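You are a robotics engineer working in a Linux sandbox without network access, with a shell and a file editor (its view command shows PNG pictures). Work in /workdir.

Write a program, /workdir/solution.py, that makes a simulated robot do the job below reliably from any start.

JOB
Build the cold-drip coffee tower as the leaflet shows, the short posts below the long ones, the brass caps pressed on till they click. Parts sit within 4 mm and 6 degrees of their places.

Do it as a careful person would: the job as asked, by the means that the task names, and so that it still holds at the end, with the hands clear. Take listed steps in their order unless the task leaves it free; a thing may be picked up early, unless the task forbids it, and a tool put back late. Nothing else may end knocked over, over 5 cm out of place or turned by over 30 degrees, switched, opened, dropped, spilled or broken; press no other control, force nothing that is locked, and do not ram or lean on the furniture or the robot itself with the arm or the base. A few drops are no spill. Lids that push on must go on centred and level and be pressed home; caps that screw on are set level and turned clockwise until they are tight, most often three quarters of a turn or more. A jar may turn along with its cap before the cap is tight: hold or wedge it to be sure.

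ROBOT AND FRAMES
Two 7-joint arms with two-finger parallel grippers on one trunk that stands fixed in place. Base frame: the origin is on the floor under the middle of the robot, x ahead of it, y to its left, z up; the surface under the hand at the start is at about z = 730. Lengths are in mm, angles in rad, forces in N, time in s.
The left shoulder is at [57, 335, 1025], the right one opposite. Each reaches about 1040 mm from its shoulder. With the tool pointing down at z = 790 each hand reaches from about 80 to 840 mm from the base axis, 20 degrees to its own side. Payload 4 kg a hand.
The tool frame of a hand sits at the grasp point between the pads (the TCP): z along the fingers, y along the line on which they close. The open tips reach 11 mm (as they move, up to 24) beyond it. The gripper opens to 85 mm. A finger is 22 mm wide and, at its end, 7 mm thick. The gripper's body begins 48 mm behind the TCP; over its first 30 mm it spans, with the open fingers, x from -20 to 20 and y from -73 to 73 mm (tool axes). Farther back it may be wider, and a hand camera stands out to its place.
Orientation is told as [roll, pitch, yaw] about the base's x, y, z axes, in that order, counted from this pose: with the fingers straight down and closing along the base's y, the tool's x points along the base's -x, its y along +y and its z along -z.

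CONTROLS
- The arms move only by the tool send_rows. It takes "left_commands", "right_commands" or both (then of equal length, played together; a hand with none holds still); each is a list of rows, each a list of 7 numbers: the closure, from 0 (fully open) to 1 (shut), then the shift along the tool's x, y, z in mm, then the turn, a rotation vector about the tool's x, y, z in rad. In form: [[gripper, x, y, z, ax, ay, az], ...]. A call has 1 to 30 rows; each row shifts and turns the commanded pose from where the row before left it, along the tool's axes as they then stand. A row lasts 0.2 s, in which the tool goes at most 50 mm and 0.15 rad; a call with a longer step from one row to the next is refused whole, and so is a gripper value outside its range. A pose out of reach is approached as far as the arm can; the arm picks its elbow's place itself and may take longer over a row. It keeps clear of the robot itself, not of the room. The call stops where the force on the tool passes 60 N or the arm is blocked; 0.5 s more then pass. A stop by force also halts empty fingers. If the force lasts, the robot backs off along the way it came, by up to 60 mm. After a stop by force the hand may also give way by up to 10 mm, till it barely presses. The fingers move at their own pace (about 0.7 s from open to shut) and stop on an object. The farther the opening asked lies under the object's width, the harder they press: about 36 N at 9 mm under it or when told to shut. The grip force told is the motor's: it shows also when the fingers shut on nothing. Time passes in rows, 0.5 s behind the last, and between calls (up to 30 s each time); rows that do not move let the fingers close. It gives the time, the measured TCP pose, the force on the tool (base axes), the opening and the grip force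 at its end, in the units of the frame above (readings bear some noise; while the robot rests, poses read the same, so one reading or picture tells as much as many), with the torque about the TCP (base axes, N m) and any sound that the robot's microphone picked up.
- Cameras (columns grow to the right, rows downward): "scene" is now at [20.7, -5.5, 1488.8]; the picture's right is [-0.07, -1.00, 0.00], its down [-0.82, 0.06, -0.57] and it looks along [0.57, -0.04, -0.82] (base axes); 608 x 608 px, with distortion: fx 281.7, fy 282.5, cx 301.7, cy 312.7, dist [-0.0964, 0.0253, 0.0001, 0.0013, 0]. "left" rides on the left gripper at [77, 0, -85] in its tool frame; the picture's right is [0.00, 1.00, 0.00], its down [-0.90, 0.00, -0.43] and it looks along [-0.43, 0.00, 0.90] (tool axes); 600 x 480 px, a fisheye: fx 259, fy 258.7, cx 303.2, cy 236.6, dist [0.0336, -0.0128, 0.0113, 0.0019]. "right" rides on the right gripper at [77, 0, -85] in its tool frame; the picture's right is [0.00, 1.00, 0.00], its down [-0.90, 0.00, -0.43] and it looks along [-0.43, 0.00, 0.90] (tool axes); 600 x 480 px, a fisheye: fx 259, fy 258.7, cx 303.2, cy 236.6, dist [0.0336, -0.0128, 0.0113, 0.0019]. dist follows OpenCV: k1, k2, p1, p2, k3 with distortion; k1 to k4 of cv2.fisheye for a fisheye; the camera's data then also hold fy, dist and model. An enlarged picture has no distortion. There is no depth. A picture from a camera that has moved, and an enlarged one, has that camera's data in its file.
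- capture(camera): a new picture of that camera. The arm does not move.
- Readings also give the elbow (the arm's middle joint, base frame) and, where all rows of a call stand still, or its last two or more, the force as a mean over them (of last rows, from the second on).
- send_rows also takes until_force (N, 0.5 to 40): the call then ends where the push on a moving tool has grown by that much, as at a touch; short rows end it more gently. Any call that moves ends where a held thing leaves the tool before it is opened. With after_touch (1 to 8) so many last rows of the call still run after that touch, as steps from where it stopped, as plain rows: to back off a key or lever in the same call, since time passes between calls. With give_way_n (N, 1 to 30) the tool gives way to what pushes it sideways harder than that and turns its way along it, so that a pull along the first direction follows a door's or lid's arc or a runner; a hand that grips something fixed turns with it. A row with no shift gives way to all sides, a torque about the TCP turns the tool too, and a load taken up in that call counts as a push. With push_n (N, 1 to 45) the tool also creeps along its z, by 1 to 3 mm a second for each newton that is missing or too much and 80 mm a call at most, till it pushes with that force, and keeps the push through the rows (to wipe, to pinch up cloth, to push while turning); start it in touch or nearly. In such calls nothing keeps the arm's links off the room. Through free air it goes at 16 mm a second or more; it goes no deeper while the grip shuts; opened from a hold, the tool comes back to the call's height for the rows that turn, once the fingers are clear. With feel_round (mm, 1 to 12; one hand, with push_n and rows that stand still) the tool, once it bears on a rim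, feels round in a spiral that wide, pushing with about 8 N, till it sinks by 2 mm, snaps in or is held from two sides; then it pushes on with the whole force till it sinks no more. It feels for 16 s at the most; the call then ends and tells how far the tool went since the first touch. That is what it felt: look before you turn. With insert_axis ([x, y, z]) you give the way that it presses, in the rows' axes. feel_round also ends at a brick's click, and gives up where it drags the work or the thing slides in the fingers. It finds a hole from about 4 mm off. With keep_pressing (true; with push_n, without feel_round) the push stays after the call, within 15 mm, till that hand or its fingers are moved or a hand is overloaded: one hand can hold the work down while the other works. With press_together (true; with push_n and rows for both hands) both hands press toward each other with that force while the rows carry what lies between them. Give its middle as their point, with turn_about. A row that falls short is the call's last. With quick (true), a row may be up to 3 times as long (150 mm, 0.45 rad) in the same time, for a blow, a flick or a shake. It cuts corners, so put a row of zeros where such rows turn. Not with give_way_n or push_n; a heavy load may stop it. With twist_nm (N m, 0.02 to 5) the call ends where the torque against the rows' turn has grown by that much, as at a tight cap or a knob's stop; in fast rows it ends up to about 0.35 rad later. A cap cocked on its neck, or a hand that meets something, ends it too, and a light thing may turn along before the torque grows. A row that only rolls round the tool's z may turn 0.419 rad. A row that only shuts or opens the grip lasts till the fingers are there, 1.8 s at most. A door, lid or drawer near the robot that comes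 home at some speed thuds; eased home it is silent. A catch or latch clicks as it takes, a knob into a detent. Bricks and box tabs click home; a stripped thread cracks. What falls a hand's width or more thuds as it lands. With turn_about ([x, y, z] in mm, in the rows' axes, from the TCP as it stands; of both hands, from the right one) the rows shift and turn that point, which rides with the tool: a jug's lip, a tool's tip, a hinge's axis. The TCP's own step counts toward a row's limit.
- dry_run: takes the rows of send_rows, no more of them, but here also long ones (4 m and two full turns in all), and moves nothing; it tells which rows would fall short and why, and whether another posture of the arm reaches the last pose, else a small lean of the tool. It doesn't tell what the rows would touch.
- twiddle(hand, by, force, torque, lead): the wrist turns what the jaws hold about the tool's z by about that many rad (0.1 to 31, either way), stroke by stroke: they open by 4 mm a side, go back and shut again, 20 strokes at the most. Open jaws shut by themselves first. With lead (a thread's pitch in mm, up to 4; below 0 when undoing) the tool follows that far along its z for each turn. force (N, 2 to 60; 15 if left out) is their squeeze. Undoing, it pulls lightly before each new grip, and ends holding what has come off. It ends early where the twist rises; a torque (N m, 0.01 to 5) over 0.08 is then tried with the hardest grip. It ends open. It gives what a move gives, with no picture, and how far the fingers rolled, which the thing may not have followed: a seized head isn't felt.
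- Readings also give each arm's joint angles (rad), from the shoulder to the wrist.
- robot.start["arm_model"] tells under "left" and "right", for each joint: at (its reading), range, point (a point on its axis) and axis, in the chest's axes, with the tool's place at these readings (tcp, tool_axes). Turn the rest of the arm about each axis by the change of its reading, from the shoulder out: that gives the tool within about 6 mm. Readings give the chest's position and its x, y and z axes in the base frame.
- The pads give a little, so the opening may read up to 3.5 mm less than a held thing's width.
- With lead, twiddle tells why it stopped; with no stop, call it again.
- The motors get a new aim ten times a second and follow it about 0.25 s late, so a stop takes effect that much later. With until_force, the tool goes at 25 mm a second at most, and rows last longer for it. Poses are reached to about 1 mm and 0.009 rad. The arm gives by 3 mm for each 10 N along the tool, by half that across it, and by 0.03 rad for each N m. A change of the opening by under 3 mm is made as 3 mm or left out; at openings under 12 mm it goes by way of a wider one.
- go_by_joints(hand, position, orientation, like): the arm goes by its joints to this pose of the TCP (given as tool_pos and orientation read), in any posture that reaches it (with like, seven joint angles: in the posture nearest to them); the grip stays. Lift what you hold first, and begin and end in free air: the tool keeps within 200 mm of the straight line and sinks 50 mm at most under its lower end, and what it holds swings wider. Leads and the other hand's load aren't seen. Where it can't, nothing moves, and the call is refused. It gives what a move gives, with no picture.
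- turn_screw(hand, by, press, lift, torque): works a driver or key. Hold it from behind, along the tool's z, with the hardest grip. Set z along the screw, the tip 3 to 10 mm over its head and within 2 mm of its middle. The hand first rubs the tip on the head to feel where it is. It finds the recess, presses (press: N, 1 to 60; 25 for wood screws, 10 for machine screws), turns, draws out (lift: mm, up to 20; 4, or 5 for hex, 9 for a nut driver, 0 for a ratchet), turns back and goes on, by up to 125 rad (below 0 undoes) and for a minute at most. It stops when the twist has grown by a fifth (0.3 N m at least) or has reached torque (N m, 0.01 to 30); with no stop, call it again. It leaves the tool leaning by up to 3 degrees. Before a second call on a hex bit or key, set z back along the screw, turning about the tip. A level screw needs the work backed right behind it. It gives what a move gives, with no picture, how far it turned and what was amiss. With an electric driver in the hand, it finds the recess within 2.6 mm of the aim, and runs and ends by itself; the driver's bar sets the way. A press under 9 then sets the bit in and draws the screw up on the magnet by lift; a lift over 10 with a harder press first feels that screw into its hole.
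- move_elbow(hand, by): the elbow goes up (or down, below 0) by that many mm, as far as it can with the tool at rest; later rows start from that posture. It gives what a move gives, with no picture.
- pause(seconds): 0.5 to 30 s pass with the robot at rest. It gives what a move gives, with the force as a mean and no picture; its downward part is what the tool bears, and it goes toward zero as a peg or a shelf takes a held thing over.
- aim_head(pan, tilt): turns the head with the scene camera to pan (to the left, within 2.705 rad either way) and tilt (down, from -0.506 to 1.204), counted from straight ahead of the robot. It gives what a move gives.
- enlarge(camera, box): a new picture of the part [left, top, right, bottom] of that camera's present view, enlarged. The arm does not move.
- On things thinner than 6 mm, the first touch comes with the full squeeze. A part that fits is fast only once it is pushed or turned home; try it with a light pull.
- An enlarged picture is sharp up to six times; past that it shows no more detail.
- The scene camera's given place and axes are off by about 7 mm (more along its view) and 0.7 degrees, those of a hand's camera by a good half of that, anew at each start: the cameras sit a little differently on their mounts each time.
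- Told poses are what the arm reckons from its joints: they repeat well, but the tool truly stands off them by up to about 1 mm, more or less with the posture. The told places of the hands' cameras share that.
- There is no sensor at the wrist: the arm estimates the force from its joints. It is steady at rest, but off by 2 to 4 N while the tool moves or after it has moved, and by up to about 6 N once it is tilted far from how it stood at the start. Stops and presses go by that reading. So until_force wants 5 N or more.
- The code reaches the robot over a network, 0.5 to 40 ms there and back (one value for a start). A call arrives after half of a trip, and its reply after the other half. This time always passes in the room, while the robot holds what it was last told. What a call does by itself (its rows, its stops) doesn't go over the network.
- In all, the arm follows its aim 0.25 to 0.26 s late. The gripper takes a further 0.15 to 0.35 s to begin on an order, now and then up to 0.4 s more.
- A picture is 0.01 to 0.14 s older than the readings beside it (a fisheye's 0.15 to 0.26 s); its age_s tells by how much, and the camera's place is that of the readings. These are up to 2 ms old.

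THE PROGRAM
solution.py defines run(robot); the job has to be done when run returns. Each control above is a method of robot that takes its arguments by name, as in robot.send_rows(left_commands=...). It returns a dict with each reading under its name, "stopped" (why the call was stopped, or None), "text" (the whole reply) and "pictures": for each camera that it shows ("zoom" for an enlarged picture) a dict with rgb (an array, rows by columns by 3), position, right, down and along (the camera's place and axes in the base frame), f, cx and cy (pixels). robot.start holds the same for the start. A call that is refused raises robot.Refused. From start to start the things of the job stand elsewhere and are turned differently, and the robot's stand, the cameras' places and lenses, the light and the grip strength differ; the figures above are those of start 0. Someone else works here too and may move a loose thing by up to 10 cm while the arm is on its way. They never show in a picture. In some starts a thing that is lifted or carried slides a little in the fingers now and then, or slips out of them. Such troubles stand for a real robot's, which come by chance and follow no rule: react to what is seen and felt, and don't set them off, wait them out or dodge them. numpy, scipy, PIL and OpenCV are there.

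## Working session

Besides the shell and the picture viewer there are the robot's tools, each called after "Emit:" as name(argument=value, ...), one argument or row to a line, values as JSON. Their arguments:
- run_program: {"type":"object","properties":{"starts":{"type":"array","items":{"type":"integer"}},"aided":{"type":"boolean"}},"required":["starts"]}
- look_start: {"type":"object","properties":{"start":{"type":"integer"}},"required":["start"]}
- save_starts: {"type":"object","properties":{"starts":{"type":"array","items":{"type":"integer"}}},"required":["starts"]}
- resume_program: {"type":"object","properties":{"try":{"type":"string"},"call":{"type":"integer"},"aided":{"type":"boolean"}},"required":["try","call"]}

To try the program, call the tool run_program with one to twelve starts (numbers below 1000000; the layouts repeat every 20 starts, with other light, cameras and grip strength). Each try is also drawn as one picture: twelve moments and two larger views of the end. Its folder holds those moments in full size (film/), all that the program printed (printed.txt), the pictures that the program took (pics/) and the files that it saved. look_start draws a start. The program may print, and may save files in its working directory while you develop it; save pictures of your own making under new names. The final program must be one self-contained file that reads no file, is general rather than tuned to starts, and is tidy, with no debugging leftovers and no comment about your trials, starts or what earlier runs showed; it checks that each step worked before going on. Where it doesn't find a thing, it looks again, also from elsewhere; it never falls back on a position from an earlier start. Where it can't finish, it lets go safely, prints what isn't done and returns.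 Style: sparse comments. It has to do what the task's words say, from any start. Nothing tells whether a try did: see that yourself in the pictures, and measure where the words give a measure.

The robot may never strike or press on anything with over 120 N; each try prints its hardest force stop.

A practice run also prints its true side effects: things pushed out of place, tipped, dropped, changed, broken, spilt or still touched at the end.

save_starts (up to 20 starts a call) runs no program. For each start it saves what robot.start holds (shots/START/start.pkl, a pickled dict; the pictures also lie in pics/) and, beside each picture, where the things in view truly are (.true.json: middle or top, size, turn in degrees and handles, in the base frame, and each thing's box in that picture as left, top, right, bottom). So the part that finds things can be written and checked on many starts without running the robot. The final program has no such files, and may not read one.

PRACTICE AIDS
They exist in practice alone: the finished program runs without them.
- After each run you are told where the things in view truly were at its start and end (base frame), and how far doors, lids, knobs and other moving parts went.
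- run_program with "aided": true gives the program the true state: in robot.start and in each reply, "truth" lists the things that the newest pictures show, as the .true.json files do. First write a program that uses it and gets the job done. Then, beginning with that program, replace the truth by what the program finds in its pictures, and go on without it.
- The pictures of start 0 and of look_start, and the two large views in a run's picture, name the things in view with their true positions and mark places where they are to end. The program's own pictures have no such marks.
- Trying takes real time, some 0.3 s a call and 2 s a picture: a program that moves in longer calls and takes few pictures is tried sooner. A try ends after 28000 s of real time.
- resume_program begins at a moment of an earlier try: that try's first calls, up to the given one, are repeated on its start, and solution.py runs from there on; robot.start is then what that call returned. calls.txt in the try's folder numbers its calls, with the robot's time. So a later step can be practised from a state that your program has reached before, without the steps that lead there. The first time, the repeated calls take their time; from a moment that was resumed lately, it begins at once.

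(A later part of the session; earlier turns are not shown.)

```bash
cd /workdir && ls && wc -l src/*.py dev/*.py && cat build.sh && cat dev/trace.py && cat dev/drop.py
```

```text
__pycache__
build.sh
cal0.py
cal1.py
core.py
dev
e1.py
e2.py
ed.py
ev.sh
fits.pkl
geo.py
kin.py
lg.sh
log.txt
mont.py
my
o1.txt
o2.txt
old
pics
prof.py
prof2.py
runs
sc.py
shots
show.py
show2.py
side.py
solution.py
src
st.py
start0
t1.py
t10.py
t11.py
t12.py
t12b.py
t13.py
t14.py
t15.py
t16.py
t17.py
t18.py
t19.py
t2.py
t20.py
t21.py
t22.py
t23.py
t24.py
t3.py
t4.py
t5.py
t6.py
t7.py
t8.py
t9.py
viz.py
   107 src/1_geometry.py
   180 src/2_arm.py
    85 src/3_seeing.py
   465 src/4_shapes.py
   313 src/5_finding.py
   203 src/6_robot.py
   234 src/7_planning.py
   162 src/8_surveying.py
   340 src/9_building.py
    30 dev/cal.py
    53 dev/drop.py
    11 dev/steps.py
    16 dev/survey.py
     5 dev/top.py
   135 dev/trace.py
  2339 total
#!/bin/bash
cd /workdir; cat src/[0-9]*.py > core.py; cp core.py solution.py
for d in "$@"; do cat dev/$d.py >> solution.py; done
python3 -m py_compile solution.py


# ================= development harness
import pickle, sys, traceback, os
np.set_printoptions(precision=1, suppress=True, linewidth=200)
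cv2.setNumThreads(1)
SPENT = {}; T0 = time.time()
LOG = open('log.txt', 'w'); N = [0]; WORLD = []; TRUTH = [[]]; B = [None]; QUIET = [0]
def say(*a): _print(*a, file=LOG, flush=True)
_print = print
def print(*a): _print(*a); say('!!', 'call', N[0], *a)
def watch(truth):
    things = truth['things'] if isinstance(truth, dict) else truth
    TRUTH[0] = things
    held = [a for a in B[0].arms if a.load] if B[0] else []
    for o in things:
        c = np.array(o['centre'], float)
        if any(a.load.shape.name == o['name'] and np.linalg.norm(a.tool[:3, 3] - c) < 110 for a in held): continue
        d = [np.linalg.norm(c - w) for n, w in WORLD if n == o['name']]
        if not d or min(d) > 3:
            WORLD.append((o['name'], c))
            if d and N[0] > 15: say('    TRUE new place #%d' % N[0], o['name'], c, 'tilt', o.get('tilt'), 'from nearest %.0f' % min(d))
def true_error(shape, frame):
    m = Part(shape, frame).middle; os_ = [o for o in TRUTH[0] if o['name'] == shape.name]
    if not os_: return ''
    o = min(os_, key=lambda o: np.linalg.norm(m - o['centre']))
    return 'ERR %s tilt %s/%.0f' % (m - o['centre'], o.get('tilt'), np.degrees(np.arccos(np.clip(frame[2, 2], -1, 1))))
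_call = Link.call
def call(self, control, **k):
    t0 = time.time()
    try: r = _call(self, control, **k)
    except Refusal as e:
        say('!! REFUSED', N[0], e, str(k)[:400], 'q', self.now.get(k.get('hand', 'left') + '_joint angles')); raise
    N[0] += 1; SPENT[control] = SPENT.get(control, 0) + np.array([1, time.time() - t0])
    if r.get('truth') and control in ('capture', 'enlarge'):
        try: watch(r['truth'])
        except Exception as e: say('watch failed', e, str(r['truth'])[:300])
    extra = [l for l in r['text'].split('\n') if 'heard' in l]
    if control in ('send_rows', 'go_by_joints'):
        h = k.get('hand') or ('left' if 'left_commands' in k else 'right')
        rows = k.get(h + '_commands'); opts = {a: b for a, b in k.items() if a not in ('hand', 'position', 'orientation', 'like', 'insert_axis') and 'commands' not in a}
        say('  #%d t%.0f' % (N[0], r['clock']), h[0], ('rows%d %s %s' % (len(rows), np.sum(rows, 0)[1:4].round(1), list(opts.values()) or '')) if rows else 'joints',
            'at', np.array(r[h + '_tool_pos']), 'F', np.array(r[h + '_ft_force']).round(), 'gap', r[h + '_finger_gap'], 'g%.0f' % r[h + '_grasp_force'], ('STOP ' + r['stopped'].split('): ')[-1][:70]) if r['stopped'] else '', extra or '')
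    elif extra: say('  #%d' % N[0], control, extra)
    return r
Link.call = call
def keep(v, room, **more):
    v.n = N[0]; p = dict(v.picture); p['rgb'] = cv2.imencode('.jpg', np.uint8(p['rgb']), [cv2.IMWRITE_JPEG_QUALITY, 90])[1]
    with open('views.pkl', 'ab') as f:
        pickle.dump(dict(n=N[0], pic=p, balls=np.float32(v.balls), parts=[(q.shape.name, q.frame) for q in room.standing()], truth=TRUTH[0], **more), f)
    return v
_look = Arm.look
def look(self, *a, **k):
    v = _look(self, *a, **k)
    return keep(v, self.room, arm=self.name, fix=self.fix, tool=v.tool, gap=self.gap, load=self.load and self.load.shape.name, hold=self.hold)
Arm.look = look
_scene_view = Surveyor.scene_view
def scene_view(self):
    v = keep(_scene_view(self), self.room, arm='scene', fix=self.scene_fix, tool=None, gap=0, load=None, hold=None); say('  SCENE', v.n); return v
Surveyor.scene_view = scene_view
_take_stock = Room.take_stock
def take_stock(self, view):
    before = [(p.frame, p.lost) for p in self.parts]; t = time.time(); _take_stock(self, view)
    say('  STOCK %.0fs' % (time.time() - t), [p.shape.name + (' LOST' if p.lost else ' %s%s' % (p.middle.round(), ' lying' * int(is_lying(p.frame))))
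                                            for p, (f, l) in zip(self.parts, before) if p.lost or (p.frame is not f and (f is not None or N[0] > 60))])
Room.take_stock = take_stock
def note(view, shape, frame, f, fit, tag='fit'):
    say('    ' + tag, getattr(view, 'n', 0), shape.name, f[:3, 3], 'moved', f[:3, 3] - frame[:3, 3], 'rot', np.degrees(frame[:3, :3] @ rotation_between(frame, f)), fit if isinstance(fit, str) else '%.2f' % fit, true_error(shape, f))
    with open('fits.pkl', 'ab') as g: pickle.dump(([getattr(view, 'n', 0)], shape.name, frame, f, fit), g)
FITS = []
_rate = rate
def rate(*a):
    r = _rate(*a); FITS.append(r[1]); return r
_refine = refine
def refine(shape, frame, view, *a, **k):
    f, fit = _refine(shape, frame, view, *a, **k)
    if not QUIET[0]: note(view, shape, frame, f, fit)
    return f, fit
def quiet(fn):
    def g(part, view, *a, **k):
        QUIET[0] += 1; f, fit = fn(part, view, *a, **k); QUIET[0] -= 1
        if not QUIET[0]: note(view, part.shape, part.frame, f, fit, fn.__name__)
        return f, fit
    return g
settle, locate = quiet(settle), quiet(locate)
_check_hold = Builder.check_hold
def check_hold(self, arm, view):
    before = view.tool @ arm.hold; QUIET[0] += 1; FITS.clear(); r = _check_hold(self, arm, view); QUIET[0] -= 1
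    note(view, arm.load.shape, before, view.tool @ arm.hold, ' '.join('%.2f' % f for f in FITS), 'SLID' if r else 'hold'); return r
Builder.check_hold = check_hold
_set_down = Builder.set_down
def set_down(self, arm, seat):
    p = arm.load; _set_down(self, arm, seat); say('  SEATED', p.shape.name, 'left %.1f' % ((arm.tool @ arm.hold)[2, 3] - p.frame[2, 3]), 'off nominal', (p.frame - seat.frame)[:2, 3])
Builder.set_down = set_down
_calibrate = calibrate
def calibrate(*a):
    r = _calibrate(*a); say('CAL', r[0][:3], np.degrees(r[0][3:]), 'err %.2f' % r[2], len(a[0]), [(p.shape.name, f[:2, 3], round(float(np.degrees(yaw_of(f))), 1)) for p, f in r[1].items()]); return r
_plan_move = plan_move
def plan_move(arms, part, *a, **k):
    t = time.time(); p = _plan_move(arms, part, *a, **k); T = part.frame @ p.on_part
    say('PLAN', part.shape.name, part.frame[:3, 3].round(), p.arm.name, 'cost %.1f w%d lean %d head %d' % (p.cost, p.grip.width, round(np.degrees(np.arccos(-p.on_part[2, 2]))), np.degrees(np.arctan2(T[1, 2], T[0, 2]))), '%.0fs' % (time.time() - t))
    return p
SHAPES = {s.name: s for s in (BASE, SHELF, SHORT_POST, LONG_POST, CARAFE, CYLINDER, FLASK, FILTER, VALVE, STOPPER, CAP)}
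def save(b, name):
    class P(pickle.Pickler):
        def persistent_id(s, o):
            if isinstance(o, Shape): return ('shape', o.name)
            if o is b.link: return ('link', 0)
            if isinstance(o, View) or (isinstance(o, dict) and 'rgb' in o): return ('none', 0)
            if isinstance(o, type) and globals().get(o.__name__) is o and o.__module__ == Part.__module__: return ('class', o.__name__)
    with open('state_%s.pkl' % name, 'wb') as f: P(f).dump((N[0], b))
    say('STATE', name, 'call', N[0], 'real %.0f' % (time.time() - T0))
def load(robot, path):
    link = Link.__new__(Link); link.robot = robot; link.now = dict(robot.start); link.heard = []
    link.cameras = pickle.load(open(os.path.dirname(path) + '/cameras.pkl', 'rb'))
    class U(pickle.Unpickler):
        def persistent_load(s, i): return {'shape': lambda: SHAPES[i[1]], 'link': lambda: link, 'none': lambda: None, 'class': lambda: globals()[i[1]]}[i[0]]()
    N[0], b = U(open(path, 'rb')).load()
    return b
_do_step = Builder.do_step
def do_step(self, number, attempt):
    save(self, '%d%s' % (number, '_%d' % attempt if attempt else '')); return _do_step(self, number, attempt)
Builder.do_step = do_step
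def resumed(robot): return None
_run, _Builder = run, Builder
def run(robot):
    b = resumed(robot)
    if b:
        b.get_ready = lambda attempt: b.__dict__.pop('get_ready')
    b = B[0] = b or _Builder(robot)
    pickle.dump({k: dict(p, rgb=np.zeros_like(p['rgb'][..., :3]) + 9) for k, p in b.link.cameras.items()}, open('cameras.pkl', 'wb'))
    _Builder.__new__ = staticmethod(lambda c, *a: b if a else object.__new__(c)); _Builder.__init__ = lambda s, r: None
    try: _run(robot)
    except Exception: traceback.print_exc(file=sys.stdout); traceback.print_exc(file=LOG)
    say('END real %.0f' % (time.time() - T0), 'clock', b.link.now.get('clock'), {k: v.round().tolist() for k, v in SPENT.items()})


# ================= practice: drop parts on purpose to exercise the recovery
DROP = dict(rng=None, at=None, done=set(), chance=0.5)
_take = Builder.take
def take(self, part, plan):
    d = DROP
    if d['rng'] is None: d['rng'] = np.random.default_rng(int(abs(self.link.robot.start['left_tool_pos'][0]) * 10 + self.link.robot.start['pictures']['scene']['f'] * 100))
    d['at'] = None
    if self.done not in d['done'] and plan.seat.takers:
        d['done'].add(self.done)
        if d['rng'].random() < d['chance']: d['at'] = d['rng'].uniform(-0.4, 1)
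    _take(self, part, plan)
Builder.take = take
def let_fall(arm):
    DROP['at'] = None; say('!! DROP', N[0], arm.load.shape.name, (arm.tool @ arm.hold)[:3, 3])
    arm.open_to(arm.gap + 8); arm.link.call('pause', seconds=0.6); arm.open_to(0); arm.link.now['stopped'] = 'left the tool'
_move = Arm.move
def move(self, goal, stride=15.0):
    if self.load and DROP['at'] is not None and DROP['at'] < 0:
        _move(self, raised(self.aim, 60 + 100 * DROP['at']), stride); let_fall(self); self.check_load()
    _move(self, goal, stride)
Arm.move = move
_follow = Arm.follow
def follow(self, goal, tool=None):
    if self.load and DROP['at'] is not None:
        route = np.array(find_route(self.side, self.q, goal, self.balls(), self.obstacles(), self.rest, True))
        s = np.r_[0, np.cumsum(np.abs(np.diff(route, axis=0)).max(1))]; at = DROP['at'] * s[-1]
        stops = [q for q, u in zip(route, s) if u <= at] + [np.array([np.interp(at, s, c) for c in route.T])]
        for a, b in zip(stops, stops[1:]):
            for q in short_legs(self.side, a, b): self.jump(forward(self.side, q)[0], q)
        let_fall(self); self.check_load()
    _follow(self, goal, tool)
Arm.follow = follow
ATTEMPTS = 4; DROP['chance'] = 0.7
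def mock_step(self, number, attempt):
    save(self, 'm%d_%d' % (number, attempt))
    if attempt: self.recover()
    seat = self.seat_for(number); part = self.choose(STEPS[number].shape, seat, attempt); arm = self.fetch(part, seat, attempt)
    if DROP['at'] is not None: self.line_up(arm, seat)
    self.put_down(arm, spare_seats(self.room, part)[0]); part.built = True
def build(self):
    persist(self.get_ready); broken = False
    while self.done < len(STEPS):
        try: persist(partial(mock_step, self, self.done) if broken else partial(self.do_step, self.done))
        except Trouble:
            broken = True; DROP['chance'] = 1; say('!! GAVE UP', self.done)
            with suppress(Trouble): self.put_back()
            loose = sorted([p for p in self.room.parts if p.shape is STEPS[self.done].shape and not p.built], key=lambda p: (not p.taken, not p.lost))
            loose[0].built = True
        if broken: self.built.setdefault(self.done, Part(STEPS[self.done].shape, self.nominal(self.done)))
        self.done += 1
Builder.build = build
```

```bash
cd /workdir && cat src/1_geometry.py src/2_arm.py src/3_seeing.py
```

```text
"""Builds the cold-drip coffee tower. Lengths are in mm, angles in rad, forces in N."""
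import heapq
import re
import time
from contextlib import suppress
from dataclasses import dataclass, field, replace
from functools import cache, partial
from itertools import product

import cv2
import numpy as np
from scipy.optimize import least_squares
from scipy.spatial.transform import Rotation

UP = np.array([0.0, 0.0, 1.0])
FINGERS_DOWN = np.diag([-1.0, 1.0, -1.0])
TABLE_Z = 730.0


class Trouble(Exception):
    """A step did not work."""


class Refusal(Trouble):
    """The robot would not take a call."""


class Cornered(Trouble):
    """No hand can get at a part."""


# ---------------------------------------------------------------- geometry

def unit(v):
    return v / np.maximum(np.linalg.norm(v, axis=-1, keepdims=True), 1e-9)


def turn(axis, angle):
    """Rotation matrices about coordinate axis 0, 1 or 2."""
    angle = np.asarray(angle, float)
    i, j = (axis + 1) % 3, (axis + 2) % 3
    m = np.zeros(angle.shape + (3, 3))
    m[..., axis, axis] = 1
    m[..., i, i] = m[..., j, j] = np.cos(angle)
    m[..., j, i] = np.sin(angle)
    m[..., i, j] = -np.sin(angle)
    return m


def pose(place=(0, 0, 0), axes=np.eye(3)):
    place, axes = np.asarray(place, float), np.asarray(axes, float)
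    m = np.zeros(np.broadcast_shapes(place.shape[:-1], axes.shape[:-2]) + (4, 4))
    m[..., :3, :3], m[..., :3, 3], m[..., 3, 3] = axes, place, 1
    return m


def spun(angle):
    return pose(axes=turn(2, angle))


def shifted(frame, by):
    return pose(by) @ frame


def raised(frame, height):
    return shifted(frame, np.multiply.outer(height, UP))


def nudge(step):
    """The pose for three shifts and a rotation vector."""
    return pose(step[:3], Rotation.from_rotvec(step[3:6]).as_matrix())


def inverse(frame):
    return np.linalg.inv(frame)


def carry(frame, points):
    return points @ np.swapaxes(frame[..., :3, :3], -1, -2) + frame[..., None, :3, 3]


def rotation_between(a, b):
    return Rotation.from_matrix(a[:3, :3].T @ b[:3, :3]).as_rotvec()


def yaw_of(frame):
    return np.arctan2(frame[1, 0], frame[0, 0])


def tilt_of(frame):
    return np.arccos(np.clip(frame[..., 2, 2], -1, 1))


def is_lying(frame):
    return abs(frame[2, 2]) < 0.95


def apart(a, b):
    """Level distance of two poses."""
    return np.linalg.norm(a[:2, 3] - b[:2, 3])


def leaning(heading, lean, spin=np.pi):
    """Tool axes with the fingers leaning toward heading; a spin of pi has the camera on top."""
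    return turn(2, heading) @ turn(1, -np.asarray(lean)) @ FINGERS_DOWN @ turn(2, spin)


# ---------------------------------------------------------------- the arms' shape

JOINT_LIMITS = np.array([[-3.05, -2.19, -3.05, 0.04, -3.05, -2.04, -3.05],
                         [3.05, 2.19, 3.05, 2.53, 3.05, 2.04, 3.05]])
JOINT_OFFSETS = np.array([[60, 330, 896.4], [0, 5.4, 128.4], [0, 6.4, 210.4], [0, -6.4, 210.4],
                          [0, -6.4, 208.4], [0, -0.3, 105.9], [0, 0, 167.5]])
UPPER_ARM, FOREARM, HAND = 420.8, 314.3, 309.55
TOOL_IN_FLANGE = np.diag([-1.0, -1.0, 1.0])
FULL_GAP = 85.2


def forward(side, q):
    """The tool's pose and the joints' places; side is 1 for the left arm, -1 for the right."""
    axes, place, joints = np.eye(3), np.zeros(q.shape[:-1] + (3,)), []
    for i, offset in enumerate(JOINT_OFFSETS * [1, side, 1]):
        place = place + axes @ offset
        joints.append(place)
        axes = axes @ (turn(1, q[..., i]) if i % 2 else turn(2, (side if i else -side) * q[..., i]))
    return pose(place + 142.05 * axes[..., 2], axes @ TOOL_IN_FLANGE), np.stack(joints, -2)


def backward(side, tool, swivel, wrist_sign):
    """Joint angles for tool poses, the elbow swivelled outward from upright; NaN out of reach."""
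    shoulder = np.array([59, side * 335, 1024.8])
    swivel = np.asarray(swivel)[..., None]
    wrist = tool[..., :3, 3] - HAND * tool[..., :3, 2]
    with np.errstate(invalid='ignore'):
        for _ in range(3):
            span = np.linalg.norm(wrist - shoulder, axis=-1, keepdims=True)
            out = (wrist - shoulder) / span
            top = unit(UP - out[..., 2:] * out)
            along = (UPPER_ARM ** 2 - FOREARM ** 2 + span ** 2) / (2 * span)
            off = np.cos(swivel) * top + np.sin(swivel) * side * np.cross(top, out)
            upper = along * out + np.sqrt(UPPER_ARM ** 2 - along ** 2) * off
            a, b = np.arctan2(upper[..., 1], upper[..., 0]), np.arccos(upper[..., 2] / UPPER_ARM)
            axes = turn(2, a) @ turn(1, b)
            fore = np.einsum('...ji,...j->...i', axes, wrist - shoulder - upper)
            c, d = np.arctan2(fore[..., 1], fore[..., 0]), np.arccos(fore[..., 2] / FOREARM)
            m = np.swapaxes(axes @ turn(2, c) @ turn(1, d), -1, -2) @ tool[..., :3, :3] @ TOOL_IN_FLANGE
            s = wrist_sign
            q = np.stack([-side * a, b, side * c, d, side * np.arctan2(s * m[..., 1, 2], s * m[..., 0, 2]),
                          s * np.arccos(m[..., 2, 2]), side * np.arctan2(s * m[..., 2, 1], -s * m[..., 2, 0])], -1)
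            wrist = wrist + tool[..., :3, 3] - forward(side, q)[0][..., :3, 3]
    return q


def awkwardness(q):
    """A cost that grows toward joint limits and singular postures; infinite at them."""
    room = np.concatenate([np.minimum(q - JOINT_LIMITS[0], JOINT_LIMITS[1] - q),
                           q[..., 3:4] - 0.3, np.abs(q[..., 5:6]) - 0.1, q[..., 1:2] + 0.05], -1)
    cost = (np.maximum(0, 1 - room / 0.4) ** 2).sum(-1) * 6
    return np.where((room > 0.08).all(-1), cost, np.inf)


def tip_reach(gap):
    """How far the finger tips stand beyond the TCP."""
    return np.sqrt(57.15 ** 2 - (gap / 2 - 5.2) ** 2) - 32.6


def finger_balls(gap):
    """Balls (x, y, z, radius) in the tool frame that fill the fingers; the pads come first."""
    half, tip = gap / 2, tip_reach(gap)
    one = [(x, half + 3.3, tip - z, 3.4) for x in (-7.7, 0, 7.7) for z in (3.4, 11, 19, 27, 35)]
    one += [(x, half + 10, tip - z, 4) for x in (-3.5, 3.5) for z in (11, 22, 33)]
    one += [(x, half + y, tip - z, 8) for x in (-11, 11) for y, z in ((8, 45), (23, 48))]
    knee = np.array([half + 23, tip - 48]), np.array([56 + gap * 0.11, -64 - gap * 0.27])
    root = np.array([half + 8, tip - 45]), np.array([13, -80])
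    for a, b in (knee, root):
        one += [(x, *(a + t * (b - a)), 9) for x in (-10, 10) for t in (0.33, 0.66, 1)]
    one = np.array(one)
    return np.stack([one, one * [1, -1, 1, 1]], 1).reshape(-1, 4)


PAD_BALLS = 30
BODY_BALLS = np.array(
    [(0, y, -67, 21) for y in (-12, 12)] + [(0, y, -88, 22) for y in (-24, 0, 24)]
    + [(x, y, -112, 18) for x in (-14, 14) for y in (-16, 16)]
    + [(-40, y, z, 19) for y in (-10, 10) for z in (-97, -112)]
    + [(85, 0, -99, 22), (58, 0, -112, 9)] + [(60, y, -154, 20) for y in (-30, 0, 30)]
    + [(0, 0, z, 42) for z in (-135, -165, -195, -225)] + [(0, 0, -260, 52), (0, 0, -310, 64)], float)


def hand_balls(gap, load=None):
    return np.vstack([finger_balls(gap), BODY_BALLS] + ([] if load is None else [load]))


def moved_balls(frame, balls):
    return np.c_[carry(frame, balls[:, :3]), balls[:, 3]]


def link_balls(joints):
    shoulder, elbow, wrist = (joints[..., i:i + 1, :] for i in (1, 3, 5))
    t = np.linspace(0.2, 1, 5)[:, None]
    places = np.concatenate([shoulder + t * (elbow - shoulder), elbow + t[:-1] * (wrist - elbow)], -2)
    return places, np.array([54, 54, 54, 58, 64, 54, 50, 50, 54.0])


class Obstacles:
    """Boxes, cylinders (each a pose and sizes) and balls that a moving arm keeps clear of."""

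    def __init__(self, boxes=(), cylinders=(), balls=np.zeros((0, 4))):
        self.boxes, self.cylinders, self.balls = list(boxes), list(cylinders), balls

    def distance(self, points, reach=145):
        shape, points = points.shape[:-1], points.reshape(-1, 3).astype(np.float32)
        best = np.full(len(points), reach, np.float32)
        for frame, half in self.boxes:
            over = np.abs(carry(inverse(frame).astype(np.float32), points)) - np.float32(half)
            best = np.minimum(best, np.linalg.norm(np.maximum(over, 0), axis=1) + np.minimum(over.max(1), 0))
        for frame, radius, low, high in self.cylinders:
            middle = frame[:3, 3] + frame[:3, 2] * (low + high) / 2
            offset = points - middle.astype(np.float32)
            square = np.einsum('ij,ij->i', offset, offset)
            near = np.flatnonzero(square < (np.hypot(radius, (high - low) / 2) + reach) ** 2)
            z = offset[near] @ frame[:3, 2]
            side, end = np.sqrt(np.maximum(square[near] - z * z, 0)) - radius, np.abs(z) - (high - low) / 2
            gap = np.hypot(np.maximum(side, 0), np.maximum(end, 0)) + np.minimum(np.maximum(side, end), 0)
            best[near] = np.minimum(best[near], gap)
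        for ball in self.balls.astype(np.float32):
            offset = points - ball[:3]
            best = np.minimum(best, np.sqrt(np.einsum('ij,ij->i', offset, offset)) - ball[3])
        return best.reshape(shape)

    def hand_clearance(self, tools, balls):
        return (self.distance(carry(tools, balls[:, :3])) - balls[:, 3]).min(-1)

    def link_clearance(self, joints):
        places, radii = link_balls(joints)
        return (self.distance(places) - radii).min(-1)

    def clearance(self, side, q, balls):
        tools, joints = forward(side, q)
        return np.minimum(self.hand_clearance(tools, balls), self.link_clearance(joints))


def find_route(side, start, goal, balls, obstacles, rest, laden):
    """Postures from start to goal whose straight joint moves keep clear of the obstacles; a load is kept low."""
    ends = obstacles.clearance(side, np.array([start, goal]), balls)
    end_places = forward(side, np.array([start, goal]))[0][:, :3, 3]

    def is_free(a, b, margin):
        q = np.linspace(a, b, int(np.abs(b - a) @ [70, 70, 50, 50, 30, 30, 10]) + 3)
        away = np.linalg.norm(forward(side, q)[0][:, None, :3, 3] - end_places, axis=-1)
        needed = np.minimum(margin, (ends - 1.5 + 0.15 * away).min(-1))
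        return all((obstacles.clearance(side, q[k::4], balls) >= needed[k::4]).all() for k in range(min(4, len(q))))

    rng = np.random.default_rng(0)
    for margin, count in ((25, 0), (25, 150), (20, 200), (10, 300)):
        blend = start + rng.random((count, 1)) * (goal - start)
        lifted = blend + rng.random((count, 1)) * (rest - blend) * [0.3, 1, 0.3, 0.5, 0, 0.3, 0]
        extra = np.clip(lifted + rng.normal(0, 0.15, (count, 7)) * rng.random((count, 1)) ** 0.5, *(JOINT_LIMITS * 0.97))
        extra[:, 3] = np.maximum(extra[:, 3], 0.4)
        if count:
            extra = extra[obstacles.clearance(side, extra, balls) > margin + 5]
        nodes = np.vstack([start, goal, extra])
        cost = np.abs(nodes[:, None] - nodes).max(-1) + 0.1 * np.abs(nodes[:, None] - nodes).sum(-1) + 0.3
        cost += 0.004 * laden * np.maximum(forward(side, nodes)[0][:, 2, 3] - end_places[:, 2].max(), 0)
        heap, done = [(0.0, 0.0, [0])], set()
        while heap:
            _, spent, path = heapq.heappop(heap)
            last = path[-1]
            if last in done or (len(path) > 1 and not is_free(nodes[path[-2]], nodes[last], margin)):
                continue
            if last == 1:
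                return list(nodes[path])
            done.add(last)
            for k in set(range(len(nodes))) - done:
                heapq.heappush(heap, (spent + cost[last, k] + cost[k, 1], spent + cost[last, k], path + [k]))
    raise Trouble('no clear way for the arm')


def short_legs(side, a, b):
    """Splits a joint move till the tool stays near the straight line of each leg."""
    places = forward(side, np.linspace(a, b, 15))[0][:, :3, 3]
    sag = min(places[0, 2], places[-1, 2]) - places[:, 2].min()
    if sag < 25 and np.linalg.norm(places - np.linspace(places[0], places[-1], 15), axis=1).max() < 100:
        return [b]
    return short_legs(side, a, (a + b) / 2) + short_legs(side, (a + b) / 2, b)


# ---------------------------------------------------------------- pictures

class View:
    """A picture and its camera; fix is the calibrated step from the told pose to the true one."""

    def __init__(self, picture, fix, balls=np.zeros((0, 4))):
        self.picture, self.balls = picture, balls
        axes = Rotation.from_matrix(np.array([picture[k] for k in ('right', 'down', 'along')]).T).as_matrix()
        self.told = pose(picture['position'], axes)
        self.frame = self.told @ nudge(fix)
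        self.image = cv2.GaussianBlur(np.sqrt(picture['rgb'].astype(np.float32) + 8) * 20, (0, 0), 0.7)
        column = cv2.blur(self.image, (1, 7))
        slope = np.linalg.norm(column[:, 2:] - column[:, :-2], axis=2)
        self.grain = np.median(slope[picture['rgb'][:, 1:-1].max(2) >= np.median(picture['rgb'])]) + 0.1

    @property
    def eye(self):
        return self.frame[:3, 3]

    def project(self, points):
        p = self.picture
        x, y, z = np.moveaxis((points - self.eye) @ self.frame[:3, :3], -1, 0)
        if p.get('model') == 'fisheye':
            off = np.hypot(x, y) + 1e-9
            angle = np.minimum(np.arctan2(off, z), 1.5)
            scale = angle * np.polyval([*p['dist'][::-1], 1], angle ** 2) / off
            x, y = x * scale, y * scale
        else:
            x, y = x / np.maximum(z, 1e-3), y / np.maximum(z, 1e-3)
            if 'dist' in p:
                k1, k2, p1, p2, k3 = p['dist']
                r = x * x + y * y
                s = np.polyval([k3, k2, k1, 1], r)
                x, y = x * s + 2 * p1 * x * y + p2 * (r + 2 * x * x), y * s + p1 * (r + 2 * y * y) + 2 * p2 * x * y
        return np.stack([p['f'] * x + p['cx'], p.get('fy', p['f']) * y + p['cy']], -1)

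    def shows(self, pixels, border=3):
        height, width = self.image.shape[:2]
        inside = ((pixels > border) & (pixels < [width - 1 - border, height - 1 - border])).all(-1)
        if self.picture.get('model') == 'fisheye':
            inside &= np.linalg.norm(pixels - [self.picture['cx'], self.picture['cy']], axis=-1) < 295 - border
        return inside

    def scale(self, point):
        """Pixels to the millimetre at a point."""
        return self.picture['f'] / max((point - self.eye) @ self.frame[:3, 2], 0.6 * np.linalg.norm(point - self.eye))


def in_sight(eye, points, balls):
    """Which points the balls do not hide."""
    rays = points - eye
    length = np.linalg.norm(rays, axis=1, keepdims=True)
    centres, radii = balls[:, :3] - eye, balls[:, 3] + 2.2
    along = np.clip(rays / length @ centres.T, 0, length)
    miss = (centres ** 2).sum(1) - 2 * along * (rays / length @ centres.T) + along ** 2
    return ~((miss < radii ** 2) & (np.linalg.norm(centres, axis=1) > radii + 5)).any(1)


def sample(image, pixels):
    """Bilinear samples for a two-dimensional array of pixel places."""
    pixels = np.clip(pixels, -50, 5000).astype(np.float32)
    return cv2.remap(image, pixels[..., 0], pixels[..., 1], cv2.INTER_LINEAR, borderMode=cv2.BORDER_REPLICATE)


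def stitch(pictures):
    """Joins enlargements from one camera pose into one picture."""
    f = np.mean([p['f'] for p in pictures])
    spans = np.array([(np.array([[0, 0], p['rgb'].shape[1::-1]]) - [p['cx'], p['cy']]) * f / p['f'] for p in pictures])
    low = spans[:, 0].min(0)
    size = tuple((spans[:, 1].max(0) - low).astype(int))
    total, weight = np.zeros((*size[::-1], 3), np.float32), np.zeros(size[::-1], np.float32)
    for p, span in zip(pictures, spans):
        warp = np.c_[np.eye(2) * f / p['f'], span[0] - low]
        cover = cv2.warpAffine(np.ones(p['rgb'].shape[:2], np.float32), warp, size) > 0.999
        total[cover] += cv2.warpAffine(p['rgb'].astype(np.float32), warp, size)[cover]
        weight += cover
    return dict(pictures[0], rgb=total / np.maximum(weight, 1)[..., None], f=f, cx=-low[0], cy=-low[1])


def log_colours(rgb):
    """Red and blue against green, and brightness, as logarithms."""
    r, g, b = np.moveaxis(np.log(np.asarray(rgb, np.float32) + 6), -1, 0)
    return np.stack([r - g, b - g, g], -1)
```

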